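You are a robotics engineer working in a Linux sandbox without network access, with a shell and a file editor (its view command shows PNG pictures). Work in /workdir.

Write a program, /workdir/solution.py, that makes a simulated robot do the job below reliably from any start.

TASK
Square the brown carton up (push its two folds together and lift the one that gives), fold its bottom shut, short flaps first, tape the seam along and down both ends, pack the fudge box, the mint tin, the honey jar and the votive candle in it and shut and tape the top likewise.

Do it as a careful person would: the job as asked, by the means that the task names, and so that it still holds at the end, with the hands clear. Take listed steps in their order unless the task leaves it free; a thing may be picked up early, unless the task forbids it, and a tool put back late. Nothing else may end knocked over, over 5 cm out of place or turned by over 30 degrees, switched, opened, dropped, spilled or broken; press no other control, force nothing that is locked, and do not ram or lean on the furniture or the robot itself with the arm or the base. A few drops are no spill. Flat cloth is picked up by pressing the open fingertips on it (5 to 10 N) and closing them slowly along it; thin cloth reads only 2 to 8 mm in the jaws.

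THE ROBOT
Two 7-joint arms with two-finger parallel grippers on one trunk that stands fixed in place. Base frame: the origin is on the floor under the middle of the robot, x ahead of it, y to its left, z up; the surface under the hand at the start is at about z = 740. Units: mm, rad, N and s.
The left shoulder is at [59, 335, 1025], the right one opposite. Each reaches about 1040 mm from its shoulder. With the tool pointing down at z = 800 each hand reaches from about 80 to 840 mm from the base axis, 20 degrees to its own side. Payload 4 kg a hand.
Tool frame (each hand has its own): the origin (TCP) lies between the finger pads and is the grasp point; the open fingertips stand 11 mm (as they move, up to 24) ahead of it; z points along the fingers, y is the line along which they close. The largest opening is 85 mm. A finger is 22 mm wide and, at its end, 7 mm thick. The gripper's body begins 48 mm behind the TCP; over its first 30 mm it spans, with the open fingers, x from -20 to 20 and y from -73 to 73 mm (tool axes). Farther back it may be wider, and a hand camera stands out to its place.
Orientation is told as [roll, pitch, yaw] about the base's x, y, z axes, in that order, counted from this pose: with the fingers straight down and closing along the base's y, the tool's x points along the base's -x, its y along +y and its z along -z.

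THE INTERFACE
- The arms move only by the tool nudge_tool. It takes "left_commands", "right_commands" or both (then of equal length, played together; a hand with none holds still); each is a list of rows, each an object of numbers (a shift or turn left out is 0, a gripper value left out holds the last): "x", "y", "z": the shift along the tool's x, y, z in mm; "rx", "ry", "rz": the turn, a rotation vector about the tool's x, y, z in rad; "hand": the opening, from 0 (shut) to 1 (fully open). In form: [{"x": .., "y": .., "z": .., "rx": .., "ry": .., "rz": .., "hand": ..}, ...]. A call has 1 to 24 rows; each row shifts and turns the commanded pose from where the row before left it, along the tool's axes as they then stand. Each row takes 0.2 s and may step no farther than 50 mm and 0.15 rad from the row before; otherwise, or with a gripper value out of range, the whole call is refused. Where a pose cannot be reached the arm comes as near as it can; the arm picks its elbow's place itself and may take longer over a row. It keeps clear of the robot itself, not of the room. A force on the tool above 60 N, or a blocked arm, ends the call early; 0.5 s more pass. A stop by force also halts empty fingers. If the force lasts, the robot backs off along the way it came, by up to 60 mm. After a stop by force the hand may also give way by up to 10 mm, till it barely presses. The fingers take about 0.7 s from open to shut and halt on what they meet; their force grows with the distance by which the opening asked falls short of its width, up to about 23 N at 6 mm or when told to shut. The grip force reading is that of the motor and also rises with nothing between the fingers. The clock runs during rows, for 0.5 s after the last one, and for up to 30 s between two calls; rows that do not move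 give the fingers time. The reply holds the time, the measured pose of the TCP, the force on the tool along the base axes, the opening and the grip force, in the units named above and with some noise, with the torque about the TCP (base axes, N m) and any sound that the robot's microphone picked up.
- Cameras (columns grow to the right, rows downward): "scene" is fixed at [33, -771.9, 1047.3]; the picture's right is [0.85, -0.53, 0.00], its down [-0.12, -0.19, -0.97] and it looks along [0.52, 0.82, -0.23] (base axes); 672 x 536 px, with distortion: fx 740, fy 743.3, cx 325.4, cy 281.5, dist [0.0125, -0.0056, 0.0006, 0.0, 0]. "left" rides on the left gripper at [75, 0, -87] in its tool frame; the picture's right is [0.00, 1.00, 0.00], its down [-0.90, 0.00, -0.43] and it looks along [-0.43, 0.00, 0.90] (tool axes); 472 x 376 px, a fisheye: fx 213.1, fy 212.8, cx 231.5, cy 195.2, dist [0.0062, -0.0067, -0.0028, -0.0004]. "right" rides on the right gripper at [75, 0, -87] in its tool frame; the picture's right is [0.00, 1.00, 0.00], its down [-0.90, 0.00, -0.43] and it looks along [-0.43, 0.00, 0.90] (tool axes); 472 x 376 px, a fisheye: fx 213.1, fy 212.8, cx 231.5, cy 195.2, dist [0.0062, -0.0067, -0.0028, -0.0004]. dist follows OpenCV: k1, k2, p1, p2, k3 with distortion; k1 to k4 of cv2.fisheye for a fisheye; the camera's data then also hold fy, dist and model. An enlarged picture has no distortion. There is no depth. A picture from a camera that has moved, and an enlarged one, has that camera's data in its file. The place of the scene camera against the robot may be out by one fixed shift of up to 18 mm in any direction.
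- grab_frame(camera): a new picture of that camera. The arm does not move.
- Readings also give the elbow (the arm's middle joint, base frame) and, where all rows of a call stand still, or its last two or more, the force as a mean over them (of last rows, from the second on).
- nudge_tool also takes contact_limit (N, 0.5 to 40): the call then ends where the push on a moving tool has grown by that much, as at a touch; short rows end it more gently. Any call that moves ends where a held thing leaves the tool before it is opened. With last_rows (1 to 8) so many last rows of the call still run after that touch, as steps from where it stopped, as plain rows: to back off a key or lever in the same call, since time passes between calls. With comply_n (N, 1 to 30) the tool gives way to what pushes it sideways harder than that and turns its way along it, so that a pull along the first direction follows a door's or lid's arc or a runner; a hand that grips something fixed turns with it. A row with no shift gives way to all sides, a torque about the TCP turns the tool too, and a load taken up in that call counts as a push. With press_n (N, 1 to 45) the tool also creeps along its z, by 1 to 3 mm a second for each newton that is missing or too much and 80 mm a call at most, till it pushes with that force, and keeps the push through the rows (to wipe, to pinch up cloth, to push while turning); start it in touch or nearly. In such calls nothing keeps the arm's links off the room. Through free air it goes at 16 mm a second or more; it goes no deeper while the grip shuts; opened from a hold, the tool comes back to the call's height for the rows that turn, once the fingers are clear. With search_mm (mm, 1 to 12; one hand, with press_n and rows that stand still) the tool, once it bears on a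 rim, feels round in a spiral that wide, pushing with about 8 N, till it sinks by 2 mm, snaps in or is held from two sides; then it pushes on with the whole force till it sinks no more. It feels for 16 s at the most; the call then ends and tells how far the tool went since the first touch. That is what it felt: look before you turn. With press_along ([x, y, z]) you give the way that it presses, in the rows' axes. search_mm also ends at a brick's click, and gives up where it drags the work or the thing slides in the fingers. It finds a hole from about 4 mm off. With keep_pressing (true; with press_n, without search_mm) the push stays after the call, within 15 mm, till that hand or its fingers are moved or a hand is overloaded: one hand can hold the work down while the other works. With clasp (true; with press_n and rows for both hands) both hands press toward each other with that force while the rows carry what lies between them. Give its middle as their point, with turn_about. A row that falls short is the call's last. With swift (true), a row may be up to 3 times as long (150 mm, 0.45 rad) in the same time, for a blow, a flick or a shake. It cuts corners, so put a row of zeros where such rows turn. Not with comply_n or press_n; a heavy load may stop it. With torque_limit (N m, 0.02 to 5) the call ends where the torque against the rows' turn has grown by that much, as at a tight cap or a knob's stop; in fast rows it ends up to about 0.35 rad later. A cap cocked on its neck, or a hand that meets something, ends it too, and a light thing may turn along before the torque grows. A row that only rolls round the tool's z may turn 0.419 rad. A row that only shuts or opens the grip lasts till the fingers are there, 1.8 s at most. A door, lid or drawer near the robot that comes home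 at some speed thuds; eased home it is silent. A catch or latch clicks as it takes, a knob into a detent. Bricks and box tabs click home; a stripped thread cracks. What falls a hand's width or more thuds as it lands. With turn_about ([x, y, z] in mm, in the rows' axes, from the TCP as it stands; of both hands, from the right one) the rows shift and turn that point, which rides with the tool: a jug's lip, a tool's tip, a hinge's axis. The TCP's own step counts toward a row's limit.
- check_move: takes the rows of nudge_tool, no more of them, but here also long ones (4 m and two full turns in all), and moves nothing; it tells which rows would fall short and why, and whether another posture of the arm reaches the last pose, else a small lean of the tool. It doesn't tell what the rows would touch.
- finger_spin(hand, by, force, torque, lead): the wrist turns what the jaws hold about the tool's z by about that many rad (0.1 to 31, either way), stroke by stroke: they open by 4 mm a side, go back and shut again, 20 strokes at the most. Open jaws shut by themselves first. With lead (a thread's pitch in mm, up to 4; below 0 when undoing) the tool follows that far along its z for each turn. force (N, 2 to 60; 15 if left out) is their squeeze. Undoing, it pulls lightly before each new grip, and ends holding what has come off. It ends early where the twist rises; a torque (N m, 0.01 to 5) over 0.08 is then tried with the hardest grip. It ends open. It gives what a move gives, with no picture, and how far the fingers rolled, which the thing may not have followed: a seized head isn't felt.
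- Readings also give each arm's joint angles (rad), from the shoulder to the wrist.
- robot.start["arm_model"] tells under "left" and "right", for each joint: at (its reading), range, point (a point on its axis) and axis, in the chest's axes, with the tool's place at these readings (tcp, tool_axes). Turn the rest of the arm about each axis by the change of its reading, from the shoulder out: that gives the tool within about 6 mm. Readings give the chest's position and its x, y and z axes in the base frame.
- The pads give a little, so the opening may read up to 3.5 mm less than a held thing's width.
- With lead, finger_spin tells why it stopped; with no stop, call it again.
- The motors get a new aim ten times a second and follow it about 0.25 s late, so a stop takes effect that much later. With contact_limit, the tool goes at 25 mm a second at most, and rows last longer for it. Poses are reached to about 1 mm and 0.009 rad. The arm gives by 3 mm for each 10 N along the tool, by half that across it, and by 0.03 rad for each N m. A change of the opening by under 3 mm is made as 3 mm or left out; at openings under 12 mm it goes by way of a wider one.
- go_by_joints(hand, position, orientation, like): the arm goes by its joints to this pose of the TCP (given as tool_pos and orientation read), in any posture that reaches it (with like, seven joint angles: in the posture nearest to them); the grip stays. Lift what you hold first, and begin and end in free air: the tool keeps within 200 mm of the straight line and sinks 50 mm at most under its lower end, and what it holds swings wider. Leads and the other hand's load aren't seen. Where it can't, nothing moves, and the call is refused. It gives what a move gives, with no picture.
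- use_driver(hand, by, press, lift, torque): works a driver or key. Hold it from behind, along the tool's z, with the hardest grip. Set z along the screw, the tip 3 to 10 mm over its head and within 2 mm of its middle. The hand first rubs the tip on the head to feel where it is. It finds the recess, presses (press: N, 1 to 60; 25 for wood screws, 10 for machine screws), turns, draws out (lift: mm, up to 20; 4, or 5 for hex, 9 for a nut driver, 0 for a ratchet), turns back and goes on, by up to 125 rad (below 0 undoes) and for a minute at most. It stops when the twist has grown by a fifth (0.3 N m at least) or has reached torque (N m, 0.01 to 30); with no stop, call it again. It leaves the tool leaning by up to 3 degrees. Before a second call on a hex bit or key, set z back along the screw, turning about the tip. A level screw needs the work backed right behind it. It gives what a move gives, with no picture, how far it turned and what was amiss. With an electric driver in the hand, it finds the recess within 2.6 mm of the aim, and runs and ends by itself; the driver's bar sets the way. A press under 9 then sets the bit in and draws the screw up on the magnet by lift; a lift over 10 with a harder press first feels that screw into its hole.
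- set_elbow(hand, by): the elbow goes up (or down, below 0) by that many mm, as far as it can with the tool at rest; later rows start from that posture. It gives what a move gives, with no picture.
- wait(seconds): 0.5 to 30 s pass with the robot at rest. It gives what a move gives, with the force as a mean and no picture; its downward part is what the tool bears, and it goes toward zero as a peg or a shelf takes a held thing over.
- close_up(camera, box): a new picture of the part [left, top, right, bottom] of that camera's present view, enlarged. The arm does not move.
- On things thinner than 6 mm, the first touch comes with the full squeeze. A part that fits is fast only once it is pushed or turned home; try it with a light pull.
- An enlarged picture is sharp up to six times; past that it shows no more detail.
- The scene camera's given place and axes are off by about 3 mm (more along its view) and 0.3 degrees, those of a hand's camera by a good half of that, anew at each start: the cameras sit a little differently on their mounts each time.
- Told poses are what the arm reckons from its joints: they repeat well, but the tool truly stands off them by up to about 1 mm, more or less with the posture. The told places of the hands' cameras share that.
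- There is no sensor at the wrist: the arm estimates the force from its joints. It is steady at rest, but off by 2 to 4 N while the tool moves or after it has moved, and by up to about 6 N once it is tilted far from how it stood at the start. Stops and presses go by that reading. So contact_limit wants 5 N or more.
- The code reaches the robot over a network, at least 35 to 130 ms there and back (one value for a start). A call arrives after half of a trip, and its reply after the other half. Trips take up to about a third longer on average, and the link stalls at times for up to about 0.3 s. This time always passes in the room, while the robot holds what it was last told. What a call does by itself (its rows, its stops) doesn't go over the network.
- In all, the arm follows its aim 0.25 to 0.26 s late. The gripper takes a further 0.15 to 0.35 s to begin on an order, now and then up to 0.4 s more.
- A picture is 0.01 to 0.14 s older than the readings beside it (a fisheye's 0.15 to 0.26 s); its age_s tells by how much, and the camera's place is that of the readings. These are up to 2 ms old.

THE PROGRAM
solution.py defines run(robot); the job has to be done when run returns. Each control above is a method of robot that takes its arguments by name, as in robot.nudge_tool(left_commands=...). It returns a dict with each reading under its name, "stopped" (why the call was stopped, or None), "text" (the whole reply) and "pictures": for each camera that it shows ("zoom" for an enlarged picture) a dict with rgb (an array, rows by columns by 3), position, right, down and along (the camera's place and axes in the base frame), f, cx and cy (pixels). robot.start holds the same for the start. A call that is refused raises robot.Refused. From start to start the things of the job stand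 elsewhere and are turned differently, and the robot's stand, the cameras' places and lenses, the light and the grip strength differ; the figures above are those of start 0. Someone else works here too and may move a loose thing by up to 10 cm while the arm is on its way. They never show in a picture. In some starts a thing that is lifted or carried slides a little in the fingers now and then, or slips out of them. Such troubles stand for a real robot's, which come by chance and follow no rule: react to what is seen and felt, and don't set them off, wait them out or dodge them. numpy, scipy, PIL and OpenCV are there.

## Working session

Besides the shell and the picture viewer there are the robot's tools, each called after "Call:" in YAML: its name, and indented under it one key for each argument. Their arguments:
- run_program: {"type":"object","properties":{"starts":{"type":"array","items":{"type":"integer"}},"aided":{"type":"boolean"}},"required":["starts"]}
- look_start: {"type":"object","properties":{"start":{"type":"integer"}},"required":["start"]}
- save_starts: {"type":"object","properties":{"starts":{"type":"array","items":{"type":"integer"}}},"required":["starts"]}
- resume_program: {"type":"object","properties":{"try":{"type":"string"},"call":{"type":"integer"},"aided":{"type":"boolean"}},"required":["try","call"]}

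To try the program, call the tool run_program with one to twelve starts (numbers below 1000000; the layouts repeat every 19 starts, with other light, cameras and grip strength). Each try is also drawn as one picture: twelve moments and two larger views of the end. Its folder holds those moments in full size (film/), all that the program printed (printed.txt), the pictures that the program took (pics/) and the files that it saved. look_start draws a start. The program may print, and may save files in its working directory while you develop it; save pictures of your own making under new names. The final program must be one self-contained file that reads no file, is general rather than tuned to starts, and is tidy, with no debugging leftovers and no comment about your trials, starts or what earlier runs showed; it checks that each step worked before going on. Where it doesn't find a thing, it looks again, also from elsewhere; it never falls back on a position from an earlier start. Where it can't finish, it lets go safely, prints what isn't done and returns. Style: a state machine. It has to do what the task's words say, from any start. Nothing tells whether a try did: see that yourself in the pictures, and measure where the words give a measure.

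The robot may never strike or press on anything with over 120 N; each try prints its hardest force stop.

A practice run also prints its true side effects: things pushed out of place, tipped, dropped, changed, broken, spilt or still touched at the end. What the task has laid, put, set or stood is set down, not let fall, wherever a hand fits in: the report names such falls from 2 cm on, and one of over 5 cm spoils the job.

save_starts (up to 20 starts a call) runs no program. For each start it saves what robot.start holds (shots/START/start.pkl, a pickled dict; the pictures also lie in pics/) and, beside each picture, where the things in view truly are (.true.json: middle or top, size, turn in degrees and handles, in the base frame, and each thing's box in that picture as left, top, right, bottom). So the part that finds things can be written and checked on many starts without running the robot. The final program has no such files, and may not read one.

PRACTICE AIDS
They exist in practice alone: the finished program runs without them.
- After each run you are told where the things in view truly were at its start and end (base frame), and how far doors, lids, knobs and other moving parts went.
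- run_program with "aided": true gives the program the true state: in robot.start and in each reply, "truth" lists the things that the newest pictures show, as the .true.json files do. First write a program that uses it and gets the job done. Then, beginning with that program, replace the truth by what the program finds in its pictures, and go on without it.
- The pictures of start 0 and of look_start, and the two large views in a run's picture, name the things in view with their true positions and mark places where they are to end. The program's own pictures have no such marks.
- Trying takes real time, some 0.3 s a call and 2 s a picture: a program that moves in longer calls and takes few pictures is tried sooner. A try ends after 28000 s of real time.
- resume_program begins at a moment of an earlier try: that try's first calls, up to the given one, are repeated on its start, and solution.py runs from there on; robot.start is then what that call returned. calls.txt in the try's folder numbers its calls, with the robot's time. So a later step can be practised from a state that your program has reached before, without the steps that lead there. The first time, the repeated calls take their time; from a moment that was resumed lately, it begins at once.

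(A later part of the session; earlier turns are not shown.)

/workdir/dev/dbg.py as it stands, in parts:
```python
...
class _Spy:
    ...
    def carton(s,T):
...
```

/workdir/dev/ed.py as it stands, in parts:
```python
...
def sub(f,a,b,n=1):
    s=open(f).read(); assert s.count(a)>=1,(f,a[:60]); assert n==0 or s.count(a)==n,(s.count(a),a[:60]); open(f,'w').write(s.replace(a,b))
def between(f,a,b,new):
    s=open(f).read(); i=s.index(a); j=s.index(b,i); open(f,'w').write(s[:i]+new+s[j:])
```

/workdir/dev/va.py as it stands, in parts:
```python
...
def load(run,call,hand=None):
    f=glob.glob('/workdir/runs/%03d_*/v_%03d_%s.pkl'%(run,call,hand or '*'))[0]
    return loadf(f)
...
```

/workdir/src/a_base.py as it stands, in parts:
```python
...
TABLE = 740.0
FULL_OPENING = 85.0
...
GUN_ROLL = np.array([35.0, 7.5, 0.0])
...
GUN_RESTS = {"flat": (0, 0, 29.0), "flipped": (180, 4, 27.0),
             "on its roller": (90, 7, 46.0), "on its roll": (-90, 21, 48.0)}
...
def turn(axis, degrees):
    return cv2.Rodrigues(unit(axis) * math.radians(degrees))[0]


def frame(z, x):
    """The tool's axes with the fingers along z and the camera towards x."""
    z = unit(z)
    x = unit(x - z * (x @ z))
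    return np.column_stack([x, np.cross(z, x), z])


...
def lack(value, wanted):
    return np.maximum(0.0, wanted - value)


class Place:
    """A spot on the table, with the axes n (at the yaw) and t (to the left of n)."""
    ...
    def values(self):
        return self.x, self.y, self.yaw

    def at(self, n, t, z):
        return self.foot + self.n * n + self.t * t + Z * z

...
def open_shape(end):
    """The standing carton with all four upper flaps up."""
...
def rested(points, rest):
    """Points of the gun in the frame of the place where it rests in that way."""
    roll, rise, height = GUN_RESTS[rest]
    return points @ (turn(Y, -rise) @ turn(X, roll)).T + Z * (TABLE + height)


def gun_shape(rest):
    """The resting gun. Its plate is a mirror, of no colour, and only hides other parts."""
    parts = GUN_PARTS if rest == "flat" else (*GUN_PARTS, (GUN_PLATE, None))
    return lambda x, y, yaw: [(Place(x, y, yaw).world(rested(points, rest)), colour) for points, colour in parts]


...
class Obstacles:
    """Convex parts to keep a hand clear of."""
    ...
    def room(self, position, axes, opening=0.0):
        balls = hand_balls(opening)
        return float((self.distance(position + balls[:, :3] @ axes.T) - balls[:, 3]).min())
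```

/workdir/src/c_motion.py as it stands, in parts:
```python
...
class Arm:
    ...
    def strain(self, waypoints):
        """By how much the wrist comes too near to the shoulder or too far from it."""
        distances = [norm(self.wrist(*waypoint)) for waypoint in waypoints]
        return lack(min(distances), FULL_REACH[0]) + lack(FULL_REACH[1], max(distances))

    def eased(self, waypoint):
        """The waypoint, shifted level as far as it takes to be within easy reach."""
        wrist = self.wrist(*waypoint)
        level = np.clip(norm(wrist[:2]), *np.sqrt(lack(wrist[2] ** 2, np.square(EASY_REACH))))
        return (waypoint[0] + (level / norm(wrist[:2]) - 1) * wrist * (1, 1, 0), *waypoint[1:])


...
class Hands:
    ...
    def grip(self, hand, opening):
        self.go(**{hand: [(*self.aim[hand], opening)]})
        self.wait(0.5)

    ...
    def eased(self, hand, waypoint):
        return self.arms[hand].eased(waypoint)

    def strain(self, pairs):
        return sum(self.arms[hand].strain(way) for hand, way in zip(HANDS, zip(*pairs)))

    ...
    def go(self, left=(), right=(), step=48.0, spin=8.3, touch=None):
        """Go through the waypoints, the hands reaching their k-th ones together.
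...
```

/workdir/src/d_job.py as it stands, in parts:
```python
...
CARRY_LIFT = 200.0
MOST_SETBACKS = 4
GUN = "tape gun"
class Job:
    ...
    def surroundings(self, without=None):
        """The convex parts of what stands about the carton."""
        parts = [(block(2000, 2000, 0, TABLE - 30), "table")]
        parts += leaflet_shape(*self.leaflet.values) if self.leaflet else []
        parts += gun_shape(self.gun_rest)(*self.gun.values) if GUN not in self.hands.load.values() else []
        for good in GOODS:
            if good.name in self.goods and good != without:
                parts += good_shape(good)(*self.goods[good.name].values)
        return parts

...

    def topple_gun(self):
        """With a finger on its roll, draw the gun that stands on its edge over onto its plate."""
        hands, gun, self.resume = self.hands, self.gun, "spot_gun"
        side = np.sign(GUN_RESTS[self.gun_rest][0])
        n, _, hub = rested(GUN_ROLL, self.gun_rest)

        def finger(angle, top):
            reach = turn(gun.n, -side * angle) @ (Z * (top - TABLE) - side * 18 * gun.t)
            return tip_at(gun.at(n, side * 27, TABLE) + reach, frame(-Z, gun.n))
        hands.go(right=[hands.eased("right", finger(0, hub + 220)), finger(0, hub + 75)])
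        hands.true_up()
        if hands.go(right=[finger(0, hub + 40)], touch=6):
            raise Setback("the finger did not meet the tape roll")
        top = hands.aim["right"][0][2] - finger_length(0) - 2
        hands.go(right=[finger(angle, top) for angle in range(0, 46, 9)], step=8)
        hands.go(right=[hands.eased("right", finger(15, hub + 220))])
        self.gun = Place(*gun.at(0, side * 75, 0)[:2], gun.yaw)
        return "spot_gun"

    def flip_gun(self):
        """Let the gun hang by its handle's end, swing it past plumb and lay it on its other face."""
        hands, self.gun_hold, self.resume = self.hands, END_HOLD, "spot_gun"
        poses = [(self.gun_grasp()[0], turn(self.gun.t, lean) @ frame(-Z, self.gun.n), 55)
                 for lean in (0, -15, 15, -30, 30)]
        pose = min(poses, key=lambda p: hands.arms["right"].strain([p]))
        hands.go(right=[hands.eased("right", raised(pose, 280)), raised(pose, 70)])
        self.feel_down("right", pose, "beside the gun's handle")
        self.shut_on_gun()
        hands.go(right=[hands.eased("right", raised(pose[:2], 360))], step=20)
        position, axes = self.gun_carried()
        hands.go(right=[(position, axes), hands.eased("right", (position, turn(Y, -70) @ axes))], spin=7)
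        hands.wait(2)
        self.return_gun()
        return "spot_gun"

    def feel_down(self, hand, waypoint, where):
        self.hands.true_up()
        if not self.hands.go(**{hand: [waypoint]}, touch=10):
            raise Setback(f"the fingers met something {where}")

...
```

```bash
cd /workdir; cat dev/dbg.py dev/b.py dev/lg.py dev/ed.py; python3 dev/lg.py 57 25 70 180 | cut -c1-220
```

```text
# ======== development harness (not part of the solution)
import pickle, base64, traceback
np.set_printoptions(precision=1, suppress=True, linewidth=200)
_F=[]
def log(*a):
    if not _F: _F.append(open('log.txt','w'))
    print(*a,file=_F[0],flush=True)
class _Spy:
    def __init__(s,r): s.r=r; s.start=r.start; s.Refused=r.Refused; s.n=CALL; s.last=r.start; s.job=None; s.P={}; s.K=set()
    def __getattr__(s,name):
        def f(**kw):
            s.n+=1; r=getattr(s.r,name)(**kw); s.last=r
            if name=='check_move': pass
            elif name!='grab_frame': s.line(name,r,kw)
            else: s.seen(r,kw['camera'])
            return r
        return f
    def things(s,r):
        t=r.get('truth') or []; t=t['things'] if isinstance(t,dict) else t
        return {x['name'].replace('brown carton ','').replace(' flap',''):x for x in t}
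    def carton(s,T):
        c=T.get('brown carton')
        if not c: return ''
        out=''
        if 'left wall' in T and 'right wall' in T:
            m=(np.array(T['left wall']['centre'])+T['right wall']['centre'])/2; out='C(%.0f %.0f %.0f)'%tuple(m)
        out+=' y%d t%d '%(c['yaw']+90,c['tilt'])
        e=s.job.end[0]
        return out+' '.join('%s=%d'%(''.join(w[0] for w in n.split()),x['now']) for n,x in sorted(T.items()) if 'now' in x and (n=='right wall' or n.split()[1][0]==e and abs(x['now'])>=1))
    def line(s,name,r,kw):
        fr=[f for f in traceback.extract_stack() if f.name in vars(Job) and f.name not in('run','step')]
        H=s.job.hands; out=''
        for n,x in s.things(r).items():
            if n in('fudge box','mint tin','honey jar','votive candle','green tape gun','leaflet'):
                c=np.array(x['centre'],float); o=s.P.get(n); held=[h for h in HANDS if H.load[h] and H.load[h] in n]
                if held:
                    p,R=np.array(r[held[0]+'_tool_pos']),Rotation.from_euler('xyz',r[held[0]+'_orientation']).as_matrix()@np.diag([-1.,1,-1]); c=R.T@(c-p); key=n+' held'; o=s.P.get(key); s.P.pop(n,None)
                    if o is None or norm(c-o)>3: log('    HELD',n,c,'tilt',x.get('tilt')); s.P[key]=c
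                else:
                    s.P.pop(n+' held',None)
                    if o is None and c[2]<800 and n in s.K or o is not None and norm(c-o)>3: log('    MOVED' if o is not None else '    LAID',n,o,c,'yaw',x.get('yaw'),'tilt',x.get('tilt'))
                    if o is None or norm(c-o)>3: s.P[n]=c
                    s.K.add(n)
        for h in HANDS:
            if h+'_commands' in kw or kw.get('hand')==h:
                out+=' %s F[%.0f %.0f %.0f] e[%.0f %.0f %.0f] g%.0f q[%s] E[%.0f %.0f %.0f]'%(h[0].upper(),*(np.array(r[h+'_ft_force'])-H.zero[h]),*(np.array(r[h+'_tool_pos'])-H.aim[h][0]),r[h+'_width'],' '.join('%.1f'%v for v in r[h+'_joint angles']),*r[h+'_elbow'])
        txt=[l for l in r['text'].split('\n') if not l.startswith(('time_s','left_','right_','chest','left joints','right joints','stops so far'))]
        if out or txt: log(' #%d t%.0f %s:%d'%(s.n,r['time_s'],fr[-1].name if fr else '',fr[-1].lineno if fr else 0),out,s.carton(s.things(r)) if TRUTH else '',*['\n    TXT '+t[:300] for t in txt])
    def seen(s,r,cam): s.T=s.things(r); log(' #%d pic %s'%(s.n,cam),s.carton(s.T))
_fit=fit
def fit(views,shape,values,*a,**k):
    r=_fit(views,shape,values,*a,**k); nm=shape.__qualname__.split('.')[0]
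    log('   fit',nm,r.values,'s%.2f'%r.support,'d',r.doubt)
    if DRAW:
        for v in views:
            im=(v.picture['rgb']*(0.6+0.4*v.layers['seen'][...,None])).astype(np.uint8); im=cv2.resize(im,None,fx=1.5,fy=1.5); ps=shape(*r.values)
            for (pts,_),(i,j,sh,n) in zip(ps,silhouette(v,ps)):
                for u,w in v.project(pts[i]*(1-sh)+pts[j]*sh): cv2.circle(im,(int((u+.5)*1.5),int((w+.5)*1.5)),0,(255,0,255),1)
            _N[0]+=1; cv2.imwrite('fit_%03d_%s.jpg'%(_N[0],nm),im[...,::-1])
    return r
_N=[0]
_look=Hands.look
def _lk(self,*hs):
    V=_look(self,*hs)
    for h,v in zip(hs,V): pickle.dump((dict(v.picture),self.table[h],*self.pose(h),self.opening(h),{x:self.pose(x) for x in HANDS},getattr(self.robot,'T',None)),open('v_%03d_%s.pkl'%(self.robot.n,h),'wb'))
    return V
Hands.look=_lk
def run(robot):
    spy=_Spy(robot); job=spy.job=Job(spy)
    first=[None]
    if BLOB:
        d=pickle.loads(base64.b64decode(BLOB)); first[0]=d.pop('_state'); h=d.pop('_hands')
        dec=lambda v:Place(*v[1]) if isinstance(v,tuple) and v and isinstance(v[0],str) and v[0]=='P' else {k:dec(x) for k,x in v.items()} if isinstance(v,dict) else v
        job.__dict__.update(dec(d)); job.gun_hold=Hold(*job.gun_hold); first[0]='spot_gun' if first[0]=='tape' else first[0]; job.hands.table=h['table']; job.hands.load=h['load']
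    def wrap_state(state):
        step=getattr(job,state)
        def st():
            if first[0]:
                nxt,first[0]=first[0],None; return nxt
            enc=lambda v:('P',v.values) if isinstance(v,Place) else tuple(v) if isinstance(v,Hold) else {k:enc(x) for k,x in v.items()} if isinstance(v,dict) else v
            d=enc({k:v for k,v in job.__dict__.items() if k not in('robot','hands') and not callable(v)}); d['_state']=state; d['_hands']=dict(table=job.hands.table,load=job.hands.load)
            pickle.dump(d,open('ck_%03d_%s.pkl'%(spy.n,state),'wb'))
            log('STATE',state,job.end,'call',spy.n,'carton',np.array(job.carton.values),'station',job.station and np.array(job.station.values))
            if STOP==state+':'+job.end: return None
            try: return step()
            except Exception as e: log('SETBACK',repr(e)); raise
        setattr(job,state,st)
    for name in 'survey reassess square_up stand_up fold_short fold_long tape seek_gun spot_gun topple_gun flip_gun check_tape turn_over check_open pack seek_good finish'.split(): wrap_state(name)
    job.run()

_ts=taped_share
def taped_share(*a):
    r=_ts(*a); log('   taped %.2f'%r); return r

_ci=colour_inside
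def colour_inside(*a):
    r=_ci(*a); log('   inside %.2f'%r); return r
_legs=Hands.legs
def _lg(self,hand,way):
    L=_legs(self,hand,way)
    for l in L:
        if abs(l.twist)>181: log('   LONG',hand,'%.0f'%l.twist)
    return L
Hands.legs=_lg
_ut=Hands.go_by_joints
def _u(self,hand,*a): log('   UNTWIST',hand,self.reading[hand+'_joint angles']); _ut(self,hand,*a)
Hands.go_by_joints=_u
import sys,base64,glob
# b.py [stop=state:end] [from=run:start:call] [final]
o=dict(a.split('=') if '=' in a else (a,1) for a in sys.argv[1:])
src=''.join(open(f).read() for f in sorted(glob.glob('/workdir/src/*.py')))
if 'final' not in o:
    blob,call=None,0
    if 'from' in o:
        r,k,c=o['from'].split(':'); call=int(c); f=glob.glob('/workdir/runs/%03d_start%s/ck_%03d_*.pkl'%(int(r),k,call))[-1]; print('resume',f.split('/')[-2:],call)
        blob=base64.b64encode(open(f,'rb').read()).decode()
    src+='\nBLOB=%r\nCALL=%d\nSTOP=%r\nDRAW=True\nTRUTH=True\n'%(blob,call,o.get('stop'))+open('/workdir/dev/dbg.py').read()
    if 'x' in o: src+=open('/workdir/dev/'+o['x']).read()
open('/workdir/solution.py','w').write(src); compile(src,'solution.py','exec')
import sys,re,glob
# lg.py run start [from_call to_call] : full lines in range; otherwise brief
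r,k=sys.argv[1:3]; f=glob.glob('/workdir/runs/%03d_start%s/log.txt'%(int(r),k))[0]
a,b=(int(sys.argv[3]),int(sys.argv[4])) if len(sys.argv)>4 else (None,None)
n=0
for l in open(f):
    m=re.match(r' #(\d+)',l)
    if m: n=int(m.group(1))
    l=l.rstrip()
    if a is not None:
        if a<=n<=b:
            if 'q' not in sys.argv: l=re.sub(r' [qE]\[[^\]]*\]','',l)
            print(l[:230])
    elif re.match(r'STATE|SETBACK|\s+(MOVED|HELD|LAID|taped|inside|UNTWIST)',l) or 'TXT' in l and 'heard: rip' not in l and 'heard: snap' not in l: print('#%d'%n,re.sub(r' station.*','',l)[:200])
import re
A,B,C,D=('/workdir/src/%s.py'%n for n in('a_base','b_vision','c_motion','d_job'))
def sub(f,a,b,n=1):
    s=open(f).read(); assert s.count(a)>=1,(f,a[:60]); assert n==0 or s.count(a)==n,(s.count(a),a[:60]); open(f,'w').write(s.replace(a,b))
def between(f,a,b,new):
    s=open(f).read(); i=s.index(a); j=s.index(b,i); open(f,'w').write(s[:i]+new+s[j:])
 #72 t142 spot_gun:1264  L F[1 -0 1] e[-0 -0 0] g85 R F[-1 -1 1] e[-1 1 -0] g56 C(442 -198 866) y4 t90 bb=50 fb=51 lb=90 rb=91 rw=87
 #74 pic right C(442 -198 866) y4 t90 bb=50 fb=51 lb=90 rb=91 rw=87
   fit gun_shape [ 444.6 -592.8    9.8] s0.48 d [0.7 0.9 0.5]
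   fit gun_shape [ 277.1 -656.2  189.4] s0.32 d [0.7 0.8 0.5]
   fit gun_shape [ 448.6 -637.6    5. ] s0.32 d [0.7 0.6 0.3]
   fit gun_shape [ 264. -626.  190.] s0.49 d [1.1 1.1 0.7]
   fit gun_shape [ 442.9 -610.9   10.9] s0.87 d [0.6 0.5 0.3]
   fit gun_shape [ 278.3 -639.1  188.7] s0.45 d [0.8 0.9 0.5]
   fit gun_shape [ 444.3 -616.4    7.6] s0.56 d [0.6 0.5 0.3]
   fit gun_shape [ 275.8 -631.7  185.6] s0.44 d [0.8 1.1 0.6]
SETBACK Setback('the tape gun does not lie where it did')
 #76 t146 rise:917  L F[1 0 0] e[0 0 0] g85 C(442 -198 866) y4 t90 bb=50 fb=51 lb=90 rb=91 rw=87
 #77 t148 rise:917  R F[-1 -0 0] e[1 -1 0] g56 C(442 -198 866) y4 t90 bb=50 fb=51 lb=90 rb=91 rw=87
STATE seek_gun bottom call 77 carton [ 442.3 -197.7    3.7] station [ 440. -200.    0.]
 #78 t153 overviews:960  L F[0 -2 1] e[1 1 0] g85 R F[-1 -0 1] e[1 -0 1] g85 C(442 -198 866) y4 t90 bb=50 fb=51 lb=90 rb=91 rw=87
 #80 pic left C(442 -198 866) y4 t90 bb=50 fb=51 lb=90 rb=91 rw=87
 #81 pic right C(442 -198 866) y4 t90 bb=50 fb=51 lb=90 rb=91 rw=87
   fit gun_shape [ 461.2 -590.2    3. ] s0.23 d [0.8 1.6 0.9]
   fit gun_shape [ 242.3 -641.5  185.6] s0.23 d [1.3 2.  1. ]
   fit gun_shape [ 443.1 -629.9    5.2] s0.38 d [0.8 0.7 0.4]
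   fit gun_shape [ 236.2 -610.7  182.9] s0.29 d [1.1 2.2 1.1]
   fit gun_shape [ 446.1 -607.5   10. ] s0.57 d [0.5 0.5 0.3]
   fit gun_shape [ 241.4 -623.5  179.1] s0.23 d [1.2 2.1 1.1]
   fit gun_shape [ 438.1 -574.3   24.4] s0.38 d [1.5 1.1 0.7]
   fit gun_shape [ 243.4 -594.8  167.9] s0.28 d [1.3 2.5 1.3]
 #82 t159 look_down:945  L F[0 -1 0] e[1 1 0] g85 R F[-1 -1 1] e[1 0 1] g85 C(442 -198 866) y4 t90 bb=50 fb=51 lb=90 rb=91 rw=87
 #84 pic right C(442 -198 866) y4 t90 bb=50 fb=51 lb=90 rb=91 rw=87
 #85 t162 look_down:945  L F[1 0 -0] e[0 -0 0] g85 R F[0 1 -0] e[0 -1 -1] g85 C(442 -198 866) y4 t90 bb=50 fb=51 lb=90 rw=87
 #87 pic right C(442 -198 866) y4 t90 bb=50 fb=51 lb=90 rw=87
   fit gun_shape [ 442.8 -596.    11.3] s0.43 d [0.4 0.4 0.3]
   fit gun_shape [ 277.9 -665.6  192.5] s0.31 d [0.7 0.7 0.5]
   fit gun_shape [ 457.8 -624.4   11.8] s0.37 d [1.  1.  0.5]
   fit gun_shape [ 269.5 -631.2  193.2] s0.40 d [0.6 0.9 0.5]
   fit gun_shape [ 444.7 -609.9   10.8] s0.59 d [0.5 0.3 0.1]
   fit gun_shape [ 279.5 -647.3  194.6] s0.41 d [0.6 0.8 0.5]
   fit gun_shape [ 444.  -608.8   11.9] s0.42 d [0.4 0.4 0.3]
   fit gun_shape [ 281.3 -657.4  198.6] s0.44 d [0.9 0.8 0.5]
STATE topple_gun bottom call 87 carton [ 442.3 -197.7    3.7] station [ 440. -200.    0.]
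 #88 t166 topple_gun:1293  R F[-1 1 -1] e[-0 -1 0] g0 C(442 -198 866) y4 t90 bb=50 fb=51 lb=90 rb=91 rw=87
 #89 t168 topple_gun:1295  R F[0 -1 3] e[-1 -1 15] g0 C(442 -198 866) y4 t90 bb=50 fb=51 lb=90 rb=91 rw=87
    TXT stopped in row 1 (right hand): the force on the tool changed by as much as was asked; the commanded pose now lies on the row's line, as far along as the tool got
    MOVED green tape gun [ 443. -611.  786.] [ 441. -592.  788.] yaw 14.0 tilt 67
 #90 t172 topple_gun:1298  R F[0 -2 1] e[1 0 0] g0 C(442 -198 866) y4 t90 bb=50 fb=51 lb=90 rb=91 rw=87
 #91 t173 topple_gun:1299  R F[0 -1 0] e[1 1 -1] g0 C(442 -198 866) y4 t90 bb=50 fb=51 lb=90 rb=91 rw=87
STATE spot_gun bottom call 91 carton [ 442.3 -197.7    3.7] station [ 440. -200.    0.]
 #92 t179 spot_gun:1264  L F[-1 -1 1] e[0 0 0] g85 R F[-0 -1 -0] e[0 1 1] g56 C(442 -198 866) y4 t90 bb=50 fb=51 lb=90 rb=91 rw=87
 #93 t180 spot_gun:1264  L F[-0 -1 0] e[1 0 -0] g85 R F[1 -1 0] e[0 0 1] g56 C(442 -198 866) y4 t90 bb=50 fb=51 lb=90 rb=91 rw=87
 #95 pic right C(442 -198 866) y4 t90 bb=50 fb=51 lb=90 rb=91 rw=87
   fit gun_shape [ 443.2 -580.3   12.2] s0.47 d [0.6 0.7 0.4]
   fit gun_shape [ 278.7 -649.9  191.6] s0.36 d [0.6 0.7 0.4]
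   fit gun_shape [ 449.2 -607.1   16.4] s0.44 d [0.7 0.8 0.4]
   fit gun_shape [ 265.1 -618.9  191.2] s0.47 d [1.1 0.9 0.5]
   fit gun_shape [ 441.9 -598.6   13.3] s0.77 d [0.5 0.7 0.4]
   fit gun_shape [ 280.3 -633.1  190.7] s0.40 d [1.  0.8 0.5]
   fit gun_shape [ 439.3 -583.1   20.8] s0.62 d [0.9 0.4 0.3]
   fit gun_shape [ 271.  -626.9  187.4] s0.44 d [0.9 0.9 0.5]
SETBACK Setback('the tape gun does not lie where it did')
 #97 t184 rise:917  L F[-0 -1 0] e[0 0 0] g85 C(442 -198 866) y4 t90 bb=50 fb=51 lb=90 rb=91 rw=87
 #98 t185 rise:917  R F[1 -0 0] e[-0 0 0] g56 C(442 -198 866) y4 t90 bb=50 fb=51 lb=90 rb=91 rw=87
STATE seek_gun bottom call 98 carton [ 442.3 -197.7    3.7] station [ 440. -200.    0.]
 #99 t190 overviews:960  L F[-1 0 -0] e[-0 2 -0] g85 R F[-1 -1 -0] e[0 0 1] g85 C(442 -198 866) y4 t90 bb=50 fb=51 lb=90 rb=91 rw=87
 #101 pic left C(442 -198 866) y4 t90 bb=50 fb=51 lb=90 rb=91 rw=87
 #102 pic right C(442 -198 866) y4 t90 bb=50 fb=51 lb=90 rb=91 rw=87
 #103 t194 overviews:960  L F[-1 -0 0] e[-1 1 -1] g85 R F[0 -1 0] e[-0 1 0] g85 C(442 -198 866) y4 t90 bb=50 fb=51 lb=90 rb=91 rw=87
 #105 pic left C(442 -198 866) y4 t90 bb=50 fb=51 lb=90 rb=91 rw=87
 #106 pic right C(442 -198 866) y4 t90 bb=50 fb=51 lb=90 rb=91 rw=87
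   fit gun_shape [ 450.  -534.4    4.6] s0.19 d [ 3.5 10.3  4.6]
   fit gun_shape [ 261.3 -580.7  184.5] s0.06 d [29.6  7.9  4.9]
   fit gun_shape [ 446.6 -577.2   13.2] s0.32 d [1.8 9.6 4.2]
   fit gun_shape [ 270.2 -578.1  192.9] s0.07 d [1.8 8.9 9.4]
   fit gun_shape [ 431.2 -555.6   21.5] s0.61 d [2.5 3.5 2. ]
   fit gun_shape [ 275.5 -588.1  182.4] s0.16 d [2.2 2.9 2.6]
   fit gun_shape [ 489.5 -518.    48.8] s0.00 d [30. 30. 15.]
   fit gun_shape [ 234.7 -540.2  158.6] s0.15 d [28.5  7.8  2.9]
 #107 t200 overviews:960  L F[-1 -1 1] e[-0 1 -0] g85 R F[0 -1 -0] e[-0 -0 1] g85 C(442 -198 866) y4 t90 bb=50 fb=51 lb=90 rb=91 rw=87
 #109 pic left C(442 -198 866) y4 t90 bb=50 fb=51 lb=90 rb=91 rw=87
 #110 pic right C(442 -198 866) y4 t90 bb=50 fb=51 lb=90 rb=91 rw=87
 #111 t206 overviews:960  L F[-0 -1 -1] e[-1 3 1] g85 R F[0 -1 0] e[0 1 1] g85 C(442 -198 866) y4 t90 bb=50 fb=51 lb=90 rb=91 rw=87
 #113 pic left  y4 t90 bb=50 fb=51 lb=90 rb=91
 #114 pic right C(442 -198 866) y4 t90 bb=50 fb=51 lb=90 rb=91 rw=87
   fit gun_shape [ 438.  -565.    19.5] s0.29 d [0.7 0.7 0.4]
   fit gun_shape [ 279.7 -651.6  192.1] s0.24 d [1.1 1.1 0.6]
   fit gun_shape [ 450.6 -598.1   19.1] s0.42 d [1.  0.7 0.4]
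   fit gun_shape [ 260.9 -619.6  192.8] s0.35 d [0.9 1.1 0.6]
   fit gun_shape [ 436.8 -578.5   22.4] s0.48 d [0.6 0.5 0.4]
   fit gun_shape [ 273.3 -633.   192.2] s0.32 d [0.8 0.7 0.4]
   fit gun_shape [ 440.4 -582.3   19.7] s0.53 d [0.7 0.5 0.3]
   fit gun_shape [ 273.6 -627.4  189.7] s0.36 d [0.6 0.7 0.5]
 #115 t212 look_down:945  L F[-1 -0 0] e[0 -0 0] g85 R F[0 -1 2] e[-1 -1 1] g85 C(442 -198 866) y4 t90 bb=50 fb=51 lb=90 rb=91 rw=87
 #116 t214 look_down:947  R F[0 -0 0] e[0 0 2] g85 C(442 -198 866) y4 t90 bb=50 fb=51 lb=90 rb=91 rw=87
   UNTWIST right [1.66, -0.117, 2.33, 1.595, 0.084, 1.468, 0.663]
 #117 t221 look_down:949  R F[1 -1 1] e[2 1 2] g85 C(442 -198 866) y4 t90 bb=50 fb=51 lb=90 rb=91 rw=87
 #118 t223 look_down:950  L F[-1 -0 1] e[0 1 -0] g85 R F[-1 -0 0] e[-1 -1 -0] g85 C(442 -198 866) y4 t90 bb=50 fb=51 lb=90 rb=91 rw=87
 #120 pic right C(442 -198 866) y4 t90 bb=50 fb=51 lb=90 rb=91 rw=87
   fit gun_shape [ 451.  -579.1   11.1] s0.29 d [1.  0.6 0.4]
   fit gun_shape [ 279.3 -646.8  190.6] s0.35 d [2.5 1.1 0.6]
   fit gun_shape [ 454.  -612.7   13.1] s0.40 d [1.  0.5 0.3]
   fit gun_shape [ 265.6 -615.2  188.9] s0.40 d [1.2 0.9 0.5]
   fit gun_shape [ 439.3 -599.2   13.5] s0.45 d [0.8 0.5 0.3]
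   fit gun_shape [ 278.2 -629.9  188. ] s0.43 d [0.8 0.9 0.6]
   fit gun_shape [ 437.7 -591.5   15.9] s0.53 d [0.6 0.4 0.2]
   fit gun_shape [ 270.8 -616.7  182.1] s0.40 d [1.7 1.1 0.6]
STATE topple_gun bottom call 120 carton [ 442.3 -197.7    3.7] station [ 440. -200.    0.]
 #121 t227 topple_gun:1293  R F[1 1 -0] e[-0 1 0] g0 C(442 -198 866) y4 t90 bb=50 fb=51 lb=90 rb=91 rw=87
 #122 t228 topple_gun:1295  R F[-1 -0 1] e[1 -0 20] g0 C(442 -198 866) y4 t90 bb=50 fb=51 lb=90 rb=91 rw=87
    TXT stopped in row 1 (right hand): the force on the tool changed by as much as was asked; the commanded pose now lies on the row's line, as far along as the tool got
    MOVED green tape gun [ 441. -592.  788.] [ 446. -608.  786.] yaw 12.0 tilt 90
 #123 t233 topple_gun:1298  R F[-0 -1 2] e[-1 1 -0] g0 C(442 -198 866) y4 t90 bb=50 fb=51 lb=90 rb=91 rw=87
 #124 t235 topple_gun:1299  R F[-1 -0 1] e[-1 1 -1] g0 C(442 -198 866) y4 t90 bb=50 fb=51 lb=90 rb=91 rw=87
STATE spot_gun bottom call 124 carton [ 442.3 -197.7    3.7] station [ 440. -200.    0.]
 #125 t241 spot_gun:1264  L F[1 -0 0] e[0 1 -0] g85 R F[-1 -1 1] e[-0 1 -1] g55 C(442 -198 866) y4 t90 bb=50 fb=51 lb=90 rb=91 rw=87
 #126 t242 spot_gun:1264  L F[1 -1 0] e[0 1 -0] g85 R F[-1 0 2] e[0 1 -0] g55 C(442 -198 866) y4 t90 bb=50 fb=51 lb=90 rb=91 rw=87
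 #128 pic right C(442 -198 866) y4 t90 bb=50 fb=51 lb=90 rb=91 rw=87
   fit gun_shape [ 469.4 -587.5   12.6] s0.41 d [2.1 1.7 0.7]
   fit gun_shape [ 284.2 -665.8  194. ] s0.36 d [0.7 0.7 0.5]
   fit gun_shape [ 454.2 -623.3   12.5] s0.53 d [0.6 0.8 0.5]
   fit gun_shape [ 268.4 -632.8  194.2] s0.45 d [1.1 0.9 0.5]
   fit gun_shape [ 445.1 -607.9   11.7] s0.71 d [0.5 0.4 0.2]
   fit gun_shape [ 283.7 -648.   196. ] s0.51 d [0.8 0.8 0.5]
   fit gun_shape [ 447.7 -612.6   10.2] s0.49 d [0.7 1.4 0.7]
   fit gun_shape [ 281.3 -657.   198.8] s0.42 d [1.2 0.8 0.5]
SETBACK Setback('the tape gun does not lie where it did')
 #130 t246 rise:917  L F[1 -1 0] e[0 0 0] g85 C(442 -198 866) y4 t90 bb=50 fb=51 lb=90 rb=91 rw=87
 #131 t248 rise:917  R F[-2 -1 -0] e[0 0 -0] g55 C(442 -198 866) y4 t90 bb=50 fb=51 lb=90 rw=87
STATE seek_gun bottom call 131 carton [ 442.3 -197.7    3.7] station [ 440. -200.    0.]
 #132 t253 overviews:960  L F[0 -1 0] e[1 1 1] g85 R F[-0 -1 1] e[1 0 -1] g85 C(442 -198 866) y4 t90 bb=50 fb=51 lb=90 rb=91 rw=87
 #134 pic left C(442 -198 866) y4 t90 bb=50 fb=51 lb=90 rb=91 rw=87
 #135 pic right C(442 -198 866) y4 t90 bb=50 fb=51 lb=90 rb=91 rw=87
   fit gun_shape [ 466.7 -588.9    3.3] s0.24 d [1.  1.7 0.9]
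   fit gun_shape [ 245.2 -644.5  187.7] s0.23 d [1.2 1.9 1. ]
   fit gun_shape [ 446.4 -625.1    7.3] s0.37 d [0.8 0.7 0.4]
   fit gun_shape [ 238.6 -613.5  184.9] s0.30 d [0.9 2.  1. ]
   fit gun_shape [ 448.7 -604.1   11.3] s0.59 d [0.5 0.5 0.3]
   fit gun_shape [ 242.6 -627.9  181.9] s0.24 d [1.1 2.  1. ]
   fit gun_shape [ 437.9 -570.9   26.1] s0.40 d [1.  0.9 0.5]
   fit gun_shape [ 244.3 -597.8  169.7] s0.31 d [1.2 2.3 1.2]
 #136 t258 look_down:945  L F[-0 -0 0] e[1 1 1] g85 R F[-1 -1 1] e[1 1 -1] g85 C(442 -198 866) y4 t90 bb=50 fb=51 lb=90 rb=91 rw=87
 #138 pic right C(442 -198 866) y4 t90 bb=50 fb=51 lb=90 rb=91 rw=87
 #139 t261 look_down:945  L F[0 -1 1] e[0 -0 -0] g85 R F[1 -1 0] e[-1 -0 -0] g85 C(442 -198 866) y4 t90 bb=50 fb=51 lb=90 rw=87
 #141 pic right C(442 -198 866) y4 t90 bb=50 fb=51 lb=90 rw=87
   fit gun_shape [ 442.8 -584.8   16.9] s0.31 d [0.4 0.4 0.2]
   fit gun_shape [ 280.9 -665.6  193.7] s0.30 d [0.6 0.7 0.5]
   fit gun_shape [ 459.6 -620.8   12.9] s0.39 d [1.  1.  0.5]
   fit gun_shape [ 272.  -631.8  194.6] s0.40 d [0.6 0.8 0.5]
   fit gun_shape [ 446.2 -606.5   12. ] s0.60 d [0.5 0.3 0.1]
   fit gun_shape [ 282.5 -647.2  195.8] s0.41 d [0.6 0.8 0.5]
   fit gun_shape [ 445.9 -605.4   13.4] s0.41 d [0.5 0.4 0.3]
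   fit gun_shape [ 283.8 -656.9  199.5] s0.42 d [0.9 0.9 0.5]
STATE topple_gun bottom call 141 carton [ 442.3 -197.7    3.7] station [ 440. -200.    0.]
 #142 t266 topple_gun:1293  R F[-1 1 -1] e[-0 -1 0] g0 C(442 -198 866) y4 t90 bb=50 fb=51 lb=90 rb=91 rw=87
 #143 t268 topple_gun:1295  R F[1 0 2] e[-0 -0 15] g0 C(442 -198 866) y4 t90 bb=50 fb=51 lb=90 rb=91 rw=87
    TXT stopped in row 1 (right hand): the force on the tool changed by as much as was asked; the commanded pose now lies on the row's line, as far along as the tool got
    MOVED green tape gun [ 446. -608.  786.] [ 443. -589.  788.] yaw 15.0 tilt 67
 #144 t271 topple_gun:1298  R F[0 -0 0] e[0 0 0] g0 C(442 -198 866) y4 t90 bb=50 fb=51 lb=90 rb=91 rw=87
 #145 t273 topple_gun:1299  R F[2 0 1] e[1 -0 0] g0 C(442 -198 866) y4 t90 bb=50 fb=51 lb=90 rb=91 rw=87
STATE spot_gun bottom call 145 carton [ 442.3 -197.7    3.7] station [ 440. -200.    0.]
 #146 t278 spot_gun:1264  L F[1 0 0] e[0 -0 -0] g85 R F[1 1 2] e[0 -0 1] g55 C(442 -198 866) y4 t90 bb=50 fb=51 lb=90 rb=91 rw=87
 #147 t279 spot_gun:1264  L F[-0 0 0] e[0 -0 -0] g85 R F[0 -0 1] e[1 0 1] g55 C(442 -198 866) y4 t90 bb=50 fb=51 lb=90 rb=91 rw=87
 #149 pic right C(442 -198 866) y4 t90 bb=50 fb=51 lb=90 rb=91 rw=87
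   fit gun_shape [ 443.7 -577.6   13.4] s0.47 d [0.6 0.8 0.5]
   fit gun_shape [ 280.9 -650.8  192.9] s0.37 d [0.6 0.7 0.4]
   fit gun_shape [ 452.2 -609.8   14.8] s0.50 d [0.7 0.8 0.4]
   fit gun_shape [ 267.4 -619.9  192.4] s0.47 d [1.1 0.9 0.5]
   fit gun_shape [ 443.2 -596.    14.5] s0.80 d [0.5 0.6 0.4]
   fit gun_shape [ 283.1 -633.3  191.7] s0.39 d [0.9 0.8 0.5]
   fit gun_shape [ 440.5 -581.7   21.3] s0.58 d [1.  0.5 0.3]
   fit gun_shape [ 272.4 -626.9  188.1] s0.43 d [0.9 0.9 0.5]
SETBACK Setback('the tape gun does not lie where it did')
 #151 t283 rise:917  L F[-0 0 0] e[0 0 0] g85 C(442 -198 866) y4 t90 bb=50 fb=51 lb=90 rb=91 rw=87
 #152 t285 rise:917  R F[1 1 0] e[1 0 0] g55 C(442 -198 866) y4 t90 bb=50 fb=51 lb=90 rb=91 rw=87
STATE seek_gun bottom call 152 carton [ 442.3 -197.7    3.7] station [ 440. -200.    0.]
 #153 t290 overviews:960  L F[0 1 0] e[-1 1 -1] g85 R F[0 -0 0] e[1 1 1] g85 C(442 -198 866) y4 t90 bb=50 fb=51 lb=90 rb=91 rw=87
 #155 pic left C(442 -198 866) y4 t90 bb=50 fb=51 lb=90 rb=91 rw=87
 #156 pic right C(442 -198 866) y4 t90 bb=50 fb=51 lb=90 rb=91 rw=87
 #157 t294 overviews:960  L F[0 1 0] e[-2 2 -1] g85 R F[1 0 -0] e[1 0 1] g85 C(442 -198 866) y4 t90 bb=50 fb=51 lb=90 rb=91 rw=87
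 #159 pic left C(442 -198 866) y4 t90 bb=50 fb=51 lb=90 rb=91 rw=87
 #160 pic right C(442 -198 866) y4 t90 bb=50 fb=51 lb=90 rb=91 rw=87
   fit gun_shape [ 450.2 -527.1    6.8] s0.16 d [ 4.8 15.3  6.7]
   fit gun_shape [ 270.6 -601.8  190.1] s0.00 d [30. 30. 15.]
   fit gun_shape [ 452.1 -573.8   11.2] s0.27 d [ 3.6 15.9  6.9]
   fit gun_shape [ 275.6 -590.1  186.6] s0.17 d [2.3 4.1 1.9]
   fit gun_shape [ 433.5 -554.8   22. ] s0.72 d [2.9 3.4 1.9]
   fit gun_shape [ 265.8 -588.4  180.9] s0.17 d [29.2  7.3  2.7]
   fit gun_shape [ 486.5 -511.8   49.8] s0.00 d [30. 30. 15.]
   fit gun_shape [ 249.1 -538.8  159.9] s0.16 d [3.9 4.6 2.7]
 #161 t298 overviews:960  L F[-0 1 1] e[-0 1 -0] g85 R F[1 -1 0] e[2 1 0] g85 C(442 -198 866) y4 t90 bb=50 fb=51 lb=90 rb=91 rw=87
 #163 pic left C(442 -198 866) y4 t90 bb=50 fb=51 lb=90 rb=91 rw=87
 #164 pic right C(442 -198 866) y4 t90 bb=50 fb=51 lb=90 rb=91 rw=87
 #165 t304 overviews:960  L F[1 -0 0] e[-1 2 0] g85 R F[1 1 0] e[2 1 2] g85 C(442 -198 866) y4 t90 bb=50 fb=51 lb=90 rb=91 rw=87
 #167 pic left  y4 t90 bb=50 fb=51 lb=90 rb=91
 #168 pic right C(442 -198 866) y4 t90 bb=50 fb=51 lb=90 rb=91 rw=87
   fit gun_shape [ 450.1 -606.9  -17.9] s0.30 d [1.  1.2 0.7]
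   fit gun_shape [ 273.8 -633.8  188.6] s0.23 d [1.  1.6 0.9]
   fit gun_shape [ 442.8 -646.1  -16.4] s0.31 d [1.4 1.4 0.9]
   fit gun_shape [ 250.7 -604.4  184. ] s0.26 d [1.  2.1 1.1]
   fit gun_shape [ 450.  -634.6  -16.6] s0.32 d [1.4 1.3 0.7]
   fit gun_shape [ 255.3 -619.2  180.8] s0.25 d [1.4 1.9 1. ]
   fit gun_shape [ 440.7 -624.9  -23.4] s0.16 d [1.4 1.6 0.8]
   fit gun_shape [ 303.7 -538.8  138.9] s0.17 d [2.1 1.8 1.2]
 #169 t310 look_down:945  L F[-1 1 0] e[-0 -0 0] g85 R F[0 0 1] e[0 -0 2] g85 C(442 -198 866) y4 t90 bb=50 fb=51 lb=90 rb=91 rw=87
 #171 pic right C(442 -198 866) y4 t90 bb=50 fb=51 lb=90 rb=91 rw=87
   fit gun_shape [ 438.5 -591.5    4.8] s0.23 d [0.5 0.7 0.4]
   fit gun_shape [ 283.5 -646.9  191.6] s0.26 d [2.9 1.3 0.6]
   fit gun_shape [ 457.2 -603.3   16.9] s0.34 d [1.1 0.7 0.4]
   fit gun_shape [ 272.3 -615.2  190.5] s0.35 d [29.3  6.1  0.6]
   fit gun_shape [ 442.7 -598.4   12.6] s0.37 d [0.8 0.6 0.3]
   fit gun_shape [ 283.7 -631.   191.2] s0.32 d [1.  0.9 0.6]
   fit gun_shape [ 437.3 -585.3   18.4] s0.51 d [0.8 0.4 0.2]
   fit gun_shape [ 270.2 -622.   185.9] s0.37 d [1.5 1.2 0.7]
STATE topple_gun bottom call 171 carton [ 442.3 -197.7    3.7] station [ 440. -200.    0.]
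 #172 t315 topple_gun:1293  R F[-0 -0 1] e[-0 0 -0] g0 C(442 -198 866) y4 t90 bb=50 fb=51 lb=90 rb=91 rw=87
 #173 t316 topple_gun:1295  R F[-1 0 -0] e[-0 -0 26] g0 C(442 -198 866) y4 t90 bb=50 fb=51 lb=90 rb=91 rw=87
    TXT stopped in row 1 (right hand): the force on the tool changed by as much as was asked; the commanded pose now lies on the row's line, as far along as the tool got
    MOVED green tape gun [ 443. -589.  788.] [ 462. -652.  771.] yaw 22.0 tilt 178
 #174 t320 topple_gun:1298  R F[0 0 -2] e[0 1 -0] g0 C(442 -198 866) y4 t90 bb=50 fb=51 lb=90 rb=91 rw=87
    MOVED green tape gun [ 462. -652.  771.] [ 459. -649.  767.] yaw 25.0 tilt 176
 #175 t322 topple_gun:1299  R F[-0 -0 -1] e[0 1 -1] g0 C(442 -198 866) y4 t90 bb=50 fb=51 lb=90 rb=91 rw=87
STATE spot_gun bottom call 175 carton [ 442.3 -197.7    3.7] station [ 440. -200.    0.]
 #176 t328 spot_gun:1264  L F[1 -0 2] e[-0 1 -0] g85 R F[0 -0 -2] e[1 1 -2] g56 C(442 -198 866) y4 t90 bb=50 fb=51 lb=90 rb=91 rw=87
 #177 t329 spot_gun:1264  L F[0 0 1] e[-0 1 -0] g85 R F[-0 0 -1] e[-1 -0 -1] g56 C(442 -198 866) y4 t90 bb=50 fb=51 lb=90 rb=91 rw=87
 #179 pic right C(442 -198 866) y4 t90 bb=50 fb=51 lb=90 rb=91 rw=87
   fit gun_shape [ 445.2 -615.3   25.7] s0.41 d [0.7 0.5 0.3]
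   fit gun_shape [ 302.4 -722.   205.7] s0.36 d [0.8 0.6 0.4]
   fit gun_shape [ 459.9 -647.6   24.4] s0.85 d [0.5 0.4 0.2]
   fit gun_shape [ 276.8 -695.8  205.8] s0.55 d [0.9 0.9 0.4]
   fit gun_shape [ 444.5 -635.2   24.4] s0.47 d [0.7 0.7 0.4]
   fit gun_shape [ 295.5 -706.2  206.5] s0.64 d [0.9 0.8 0.5]
   fit gun_shape [ 446.9 -629.2   25.7] s0.39 d [1.  1.4 0.8]
   fit gun_shape [ 289.7 -704.4  206.6] s0.36 d [0.8 0.8 0.5]
SETBACK Setback('the tape gun does not lie where it did')
```

```bash
cd /workdir/dev && cat > /tmp/e.py <<'EOF'
from ed import *
between(D,'    def topple_gun(self):','    def flip_gun(self):','''    def topple_gun(self):
        """Take the gun that stands on its edge by its roll and lay it over: on its plate, given room."""
        hands, gun, self.resume = self.hands, self.gun, "spot_gun"
        n, _, hub = rested(GUN_ROLL, self.gun_rest)
        things = Obstacles(self.surroundings(GUN) + open_shape(self.end)(*self.carton.values))

        def pose(side, angle, back=0.0):
            rotation = turn(gun.n, -side * angle)
            reach = rotation @ (Z * (hub - TABLE + 36 + back) - side * 24 * gun.t)
            return gun.at(n, side * 24, TABLE + angle / 5) + reach, rotation @ frame(-Z, -gun.n)

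        def cost(side):
            way = [pose(side, 48), pose(side, 48, 55)]
            return (lack(things.room(*way[1], FULL_OPENING), 15) + hands.arms["right"].strain(way)
                    - side * np.sign(GUN_RESTS[self.gun_rest][0]))
        side = min((1, -1), key=cost)
        hands.go(right=[hands.eased("right", (*pose(side, 0, 230), FULL_OPENING)), pose(side, 0, 60)])
        self.feel_down("right", pose(side, 0), "beside the tape roll")
        hands.grip("right", 0)
        hands.go(right=[pose(side, angle) for angle in range(0, 49, 8)], step=10)
        hands.grip("right", FULL_OPENING)
        hands.go(right=[pose(side, 48, 55)], step=8)
        hands.go(right=[hands.eased("right", pose(side, 0, 230))])
        self.gun = Place(*gun.at(0, side * 75, 0)[:2], gun.yaw)
        return "spot_gun"

''')
sub(D,'''        parts += gun_shape(self.gun_rest)(*self.gun.values) if GUN not in self.hands.load.values() else []
''','''        if GUN not in (without, self.hands.load["right"]):
            parts += gun_shape(self.gun_rest)(*self.gun.values)
''')
sub(D,'MOST_SETBACKS = 4','MOST_SETBACKS = 6')
EOF
python3 /tmp/e.py 2>&1 || PYTHONPATH=. python3 /tmp/e.py; cd ..; python3 dev/b.py from=53:25:71 stop=check_tape:bottom
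```

```text
Traceback (most recent call last):
  File "/tmp/e.py", line 1, in <module>
    from ed import *
ModuleNotFoundError: No module named 'ed'
resume ['053_start25', 'ck_071_tape.pkl'] 71
```

Call:
resume_program:
  try: "053_start25"
  call: 71
  aided: true

```text
start 25: the program ran to its end; ended at 293 s after 77 calls; force stops 0; side effects: none; picture: runs/058_start25/film.png
truly, at the start (base frame, mm): brown carton middle [435.0, -125.0, 742.0], turned -90.0 degrees; fudge box middle [465.0, 105.0, 755.0], turned -111.0 degrees; brown carton inside top [390.0, -125.0, 818.0], turned -90.0 degrees; mint tin middle [608.0, -8.0, 752.0], turned -43.0 degrees; honey jar middle [637.0, 164.0, 761.0], turned -59.0 degrees; votive candle middle [367.0, 227.0, 759.0], turned -26.0 degrees; brown carton back top flap middle [524.0, -275.0, 751.0], turned to 0.0 degrees (shut 90.0, open 0.0); brown carton back wall middle [435.0, -275.0, 751.0], turned to 178.0 degrees (shut 90.0, open 0.0); brown carton front top flap middle [524.0, -125.0, 742.0], turned to 0.0 degrees (shut 90.0, open 0.0); brown carton left top flap middle [520.0, -90.0, 748.0], turned to 0.0 degrees (shut 90.0, open 0.0); brown carton back bottom flap middle [346.0, -275.0, 751.0], turned to 0.0 degrees (shut 90.0, open 0.0); leaflet middle [779.0, -200.0, 873.0], turned -90.0 degrees; brown carton left wall middle [435.0, -90.0, 748.0], turned to 2.0 degrees (shut 90.0, open 0.0); brown carton front bottom flap middle [346.0, -125.0, 742.0], turned to 0.0 degrees (shut 90.0, open 0.0); brown carton left bottom flap middle [350.0, -90.0, 748.0], turned to 0.0 degrees (shut 90.0, open 0.0); green tape gun middle [439.0, -541.0, 769.0], turned 10.0 degrees
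truly, at the end (base frame, mm): brown carton middle [366.0, -200.0, 866.0], turned -86.0 degrees; fudge box middle [465.0, 105.0, 755.0], turned -111.0 degrees; brown carton inside top [443.0, -195.0, 911.0], turned -86.0 degrees; mint tin middle [608.0, -8.0, 752.0], turned -43.0 degrees; honey jar middle [637.0, 164.0, 761.0], turned -59.0 degrees; votive candle middle [367.0, 227.0, 759.0], turned -26.0 degrees; brown carton left bottom flap middle [437.0, -125.0, 913.0], turned to 90.7 degrees (shut 90.0, open 0.0); brown carton back bottom flap middle [482.0, -199.0, 917.0], turned to 90.3 degrees (shut 90.0, open 0.0); brown carton left wall middle [436.0, -87.0, 866.0], turned to 87.4 degrees (shut 90.0, open 0.0); brown carton front bottom flap middle [405.0, -198.0, 917.0], turned to 90.2 degrees (shut 90.0, open 0.0); brown carton back wall middle [520.0, -196.0, 866.0], turned to 92.6 degrees (shut 90.0, open 0.0); brown carton right bottom flap middle [450.0, -272.0, 912.0], turned to 91.5 degrees (shut 90.0, open 0.0); brown carton left top flap middle [436.0, -87.0, 782.0], turned to 0.0 degrees (shut 90.0, open 0.0); brown carton right wall middle [451.0, -310.0, 866.0], turned to 87.4 degrees (shut 90.0, open 0.0); brown carton front top flap middle [367.0, -200.0, 778.0], turned to 0.6 degrees (shut 90.0, open 0.0); brown carton right top flap middle [451.0, -310.0, 782.0], turned to -0.0 degrees (shut 90.0, open 0.0)
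truly, parts that move: brown carton back top flap turns from 90 (shut) to 0 (open) degrees: 0 at the start, 0 to 2.2 on the way, 1.9 at the end; brown carton back wall turns from 90 (shut) to 0 (open) degrees: 178 at the start, 92.6 to 178 on the way, 92.6 at the end; brown carton front top flap turns from 90 (shut) to 0 (open) degrees: 0 at the start, 0 to 1 on the way, 0.6 at the end; brown carton left top flap turns from 90 (shut) to 0 (open) degrees: 0 at the start, 0 to 0 on the way, 0 at the end; brown carton back bottom flap turns from 90 (shut) to 0 (open) degrees: 0 at the start, 0 to 90.4 on the way, 90.3 at the end; brown carton left wall turns from 90 (shut) to 0 (open) degrees: 2 at the start, 2 to 87.4 on the way, 87.4 at the end; brown carton front bottom flap turns from 90 (shut) to 0 (open) degrees: 0 at the start, 0 to 90.3 on the way, 90.2 at the end; brown carton left bottom flap turns from 90 (shut) to 0 (open) degrees: 0 at the start, 0 to 90.8 on the way, 90.7 at the end
spot_gun (bottom): the tape gun does not lie where it did
Not done: tape the bottom, turn the carton over, pack the fudge box, pack the mint tin, pack the honey jar, pack the votive candle, fold the top shut, tape the top
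```

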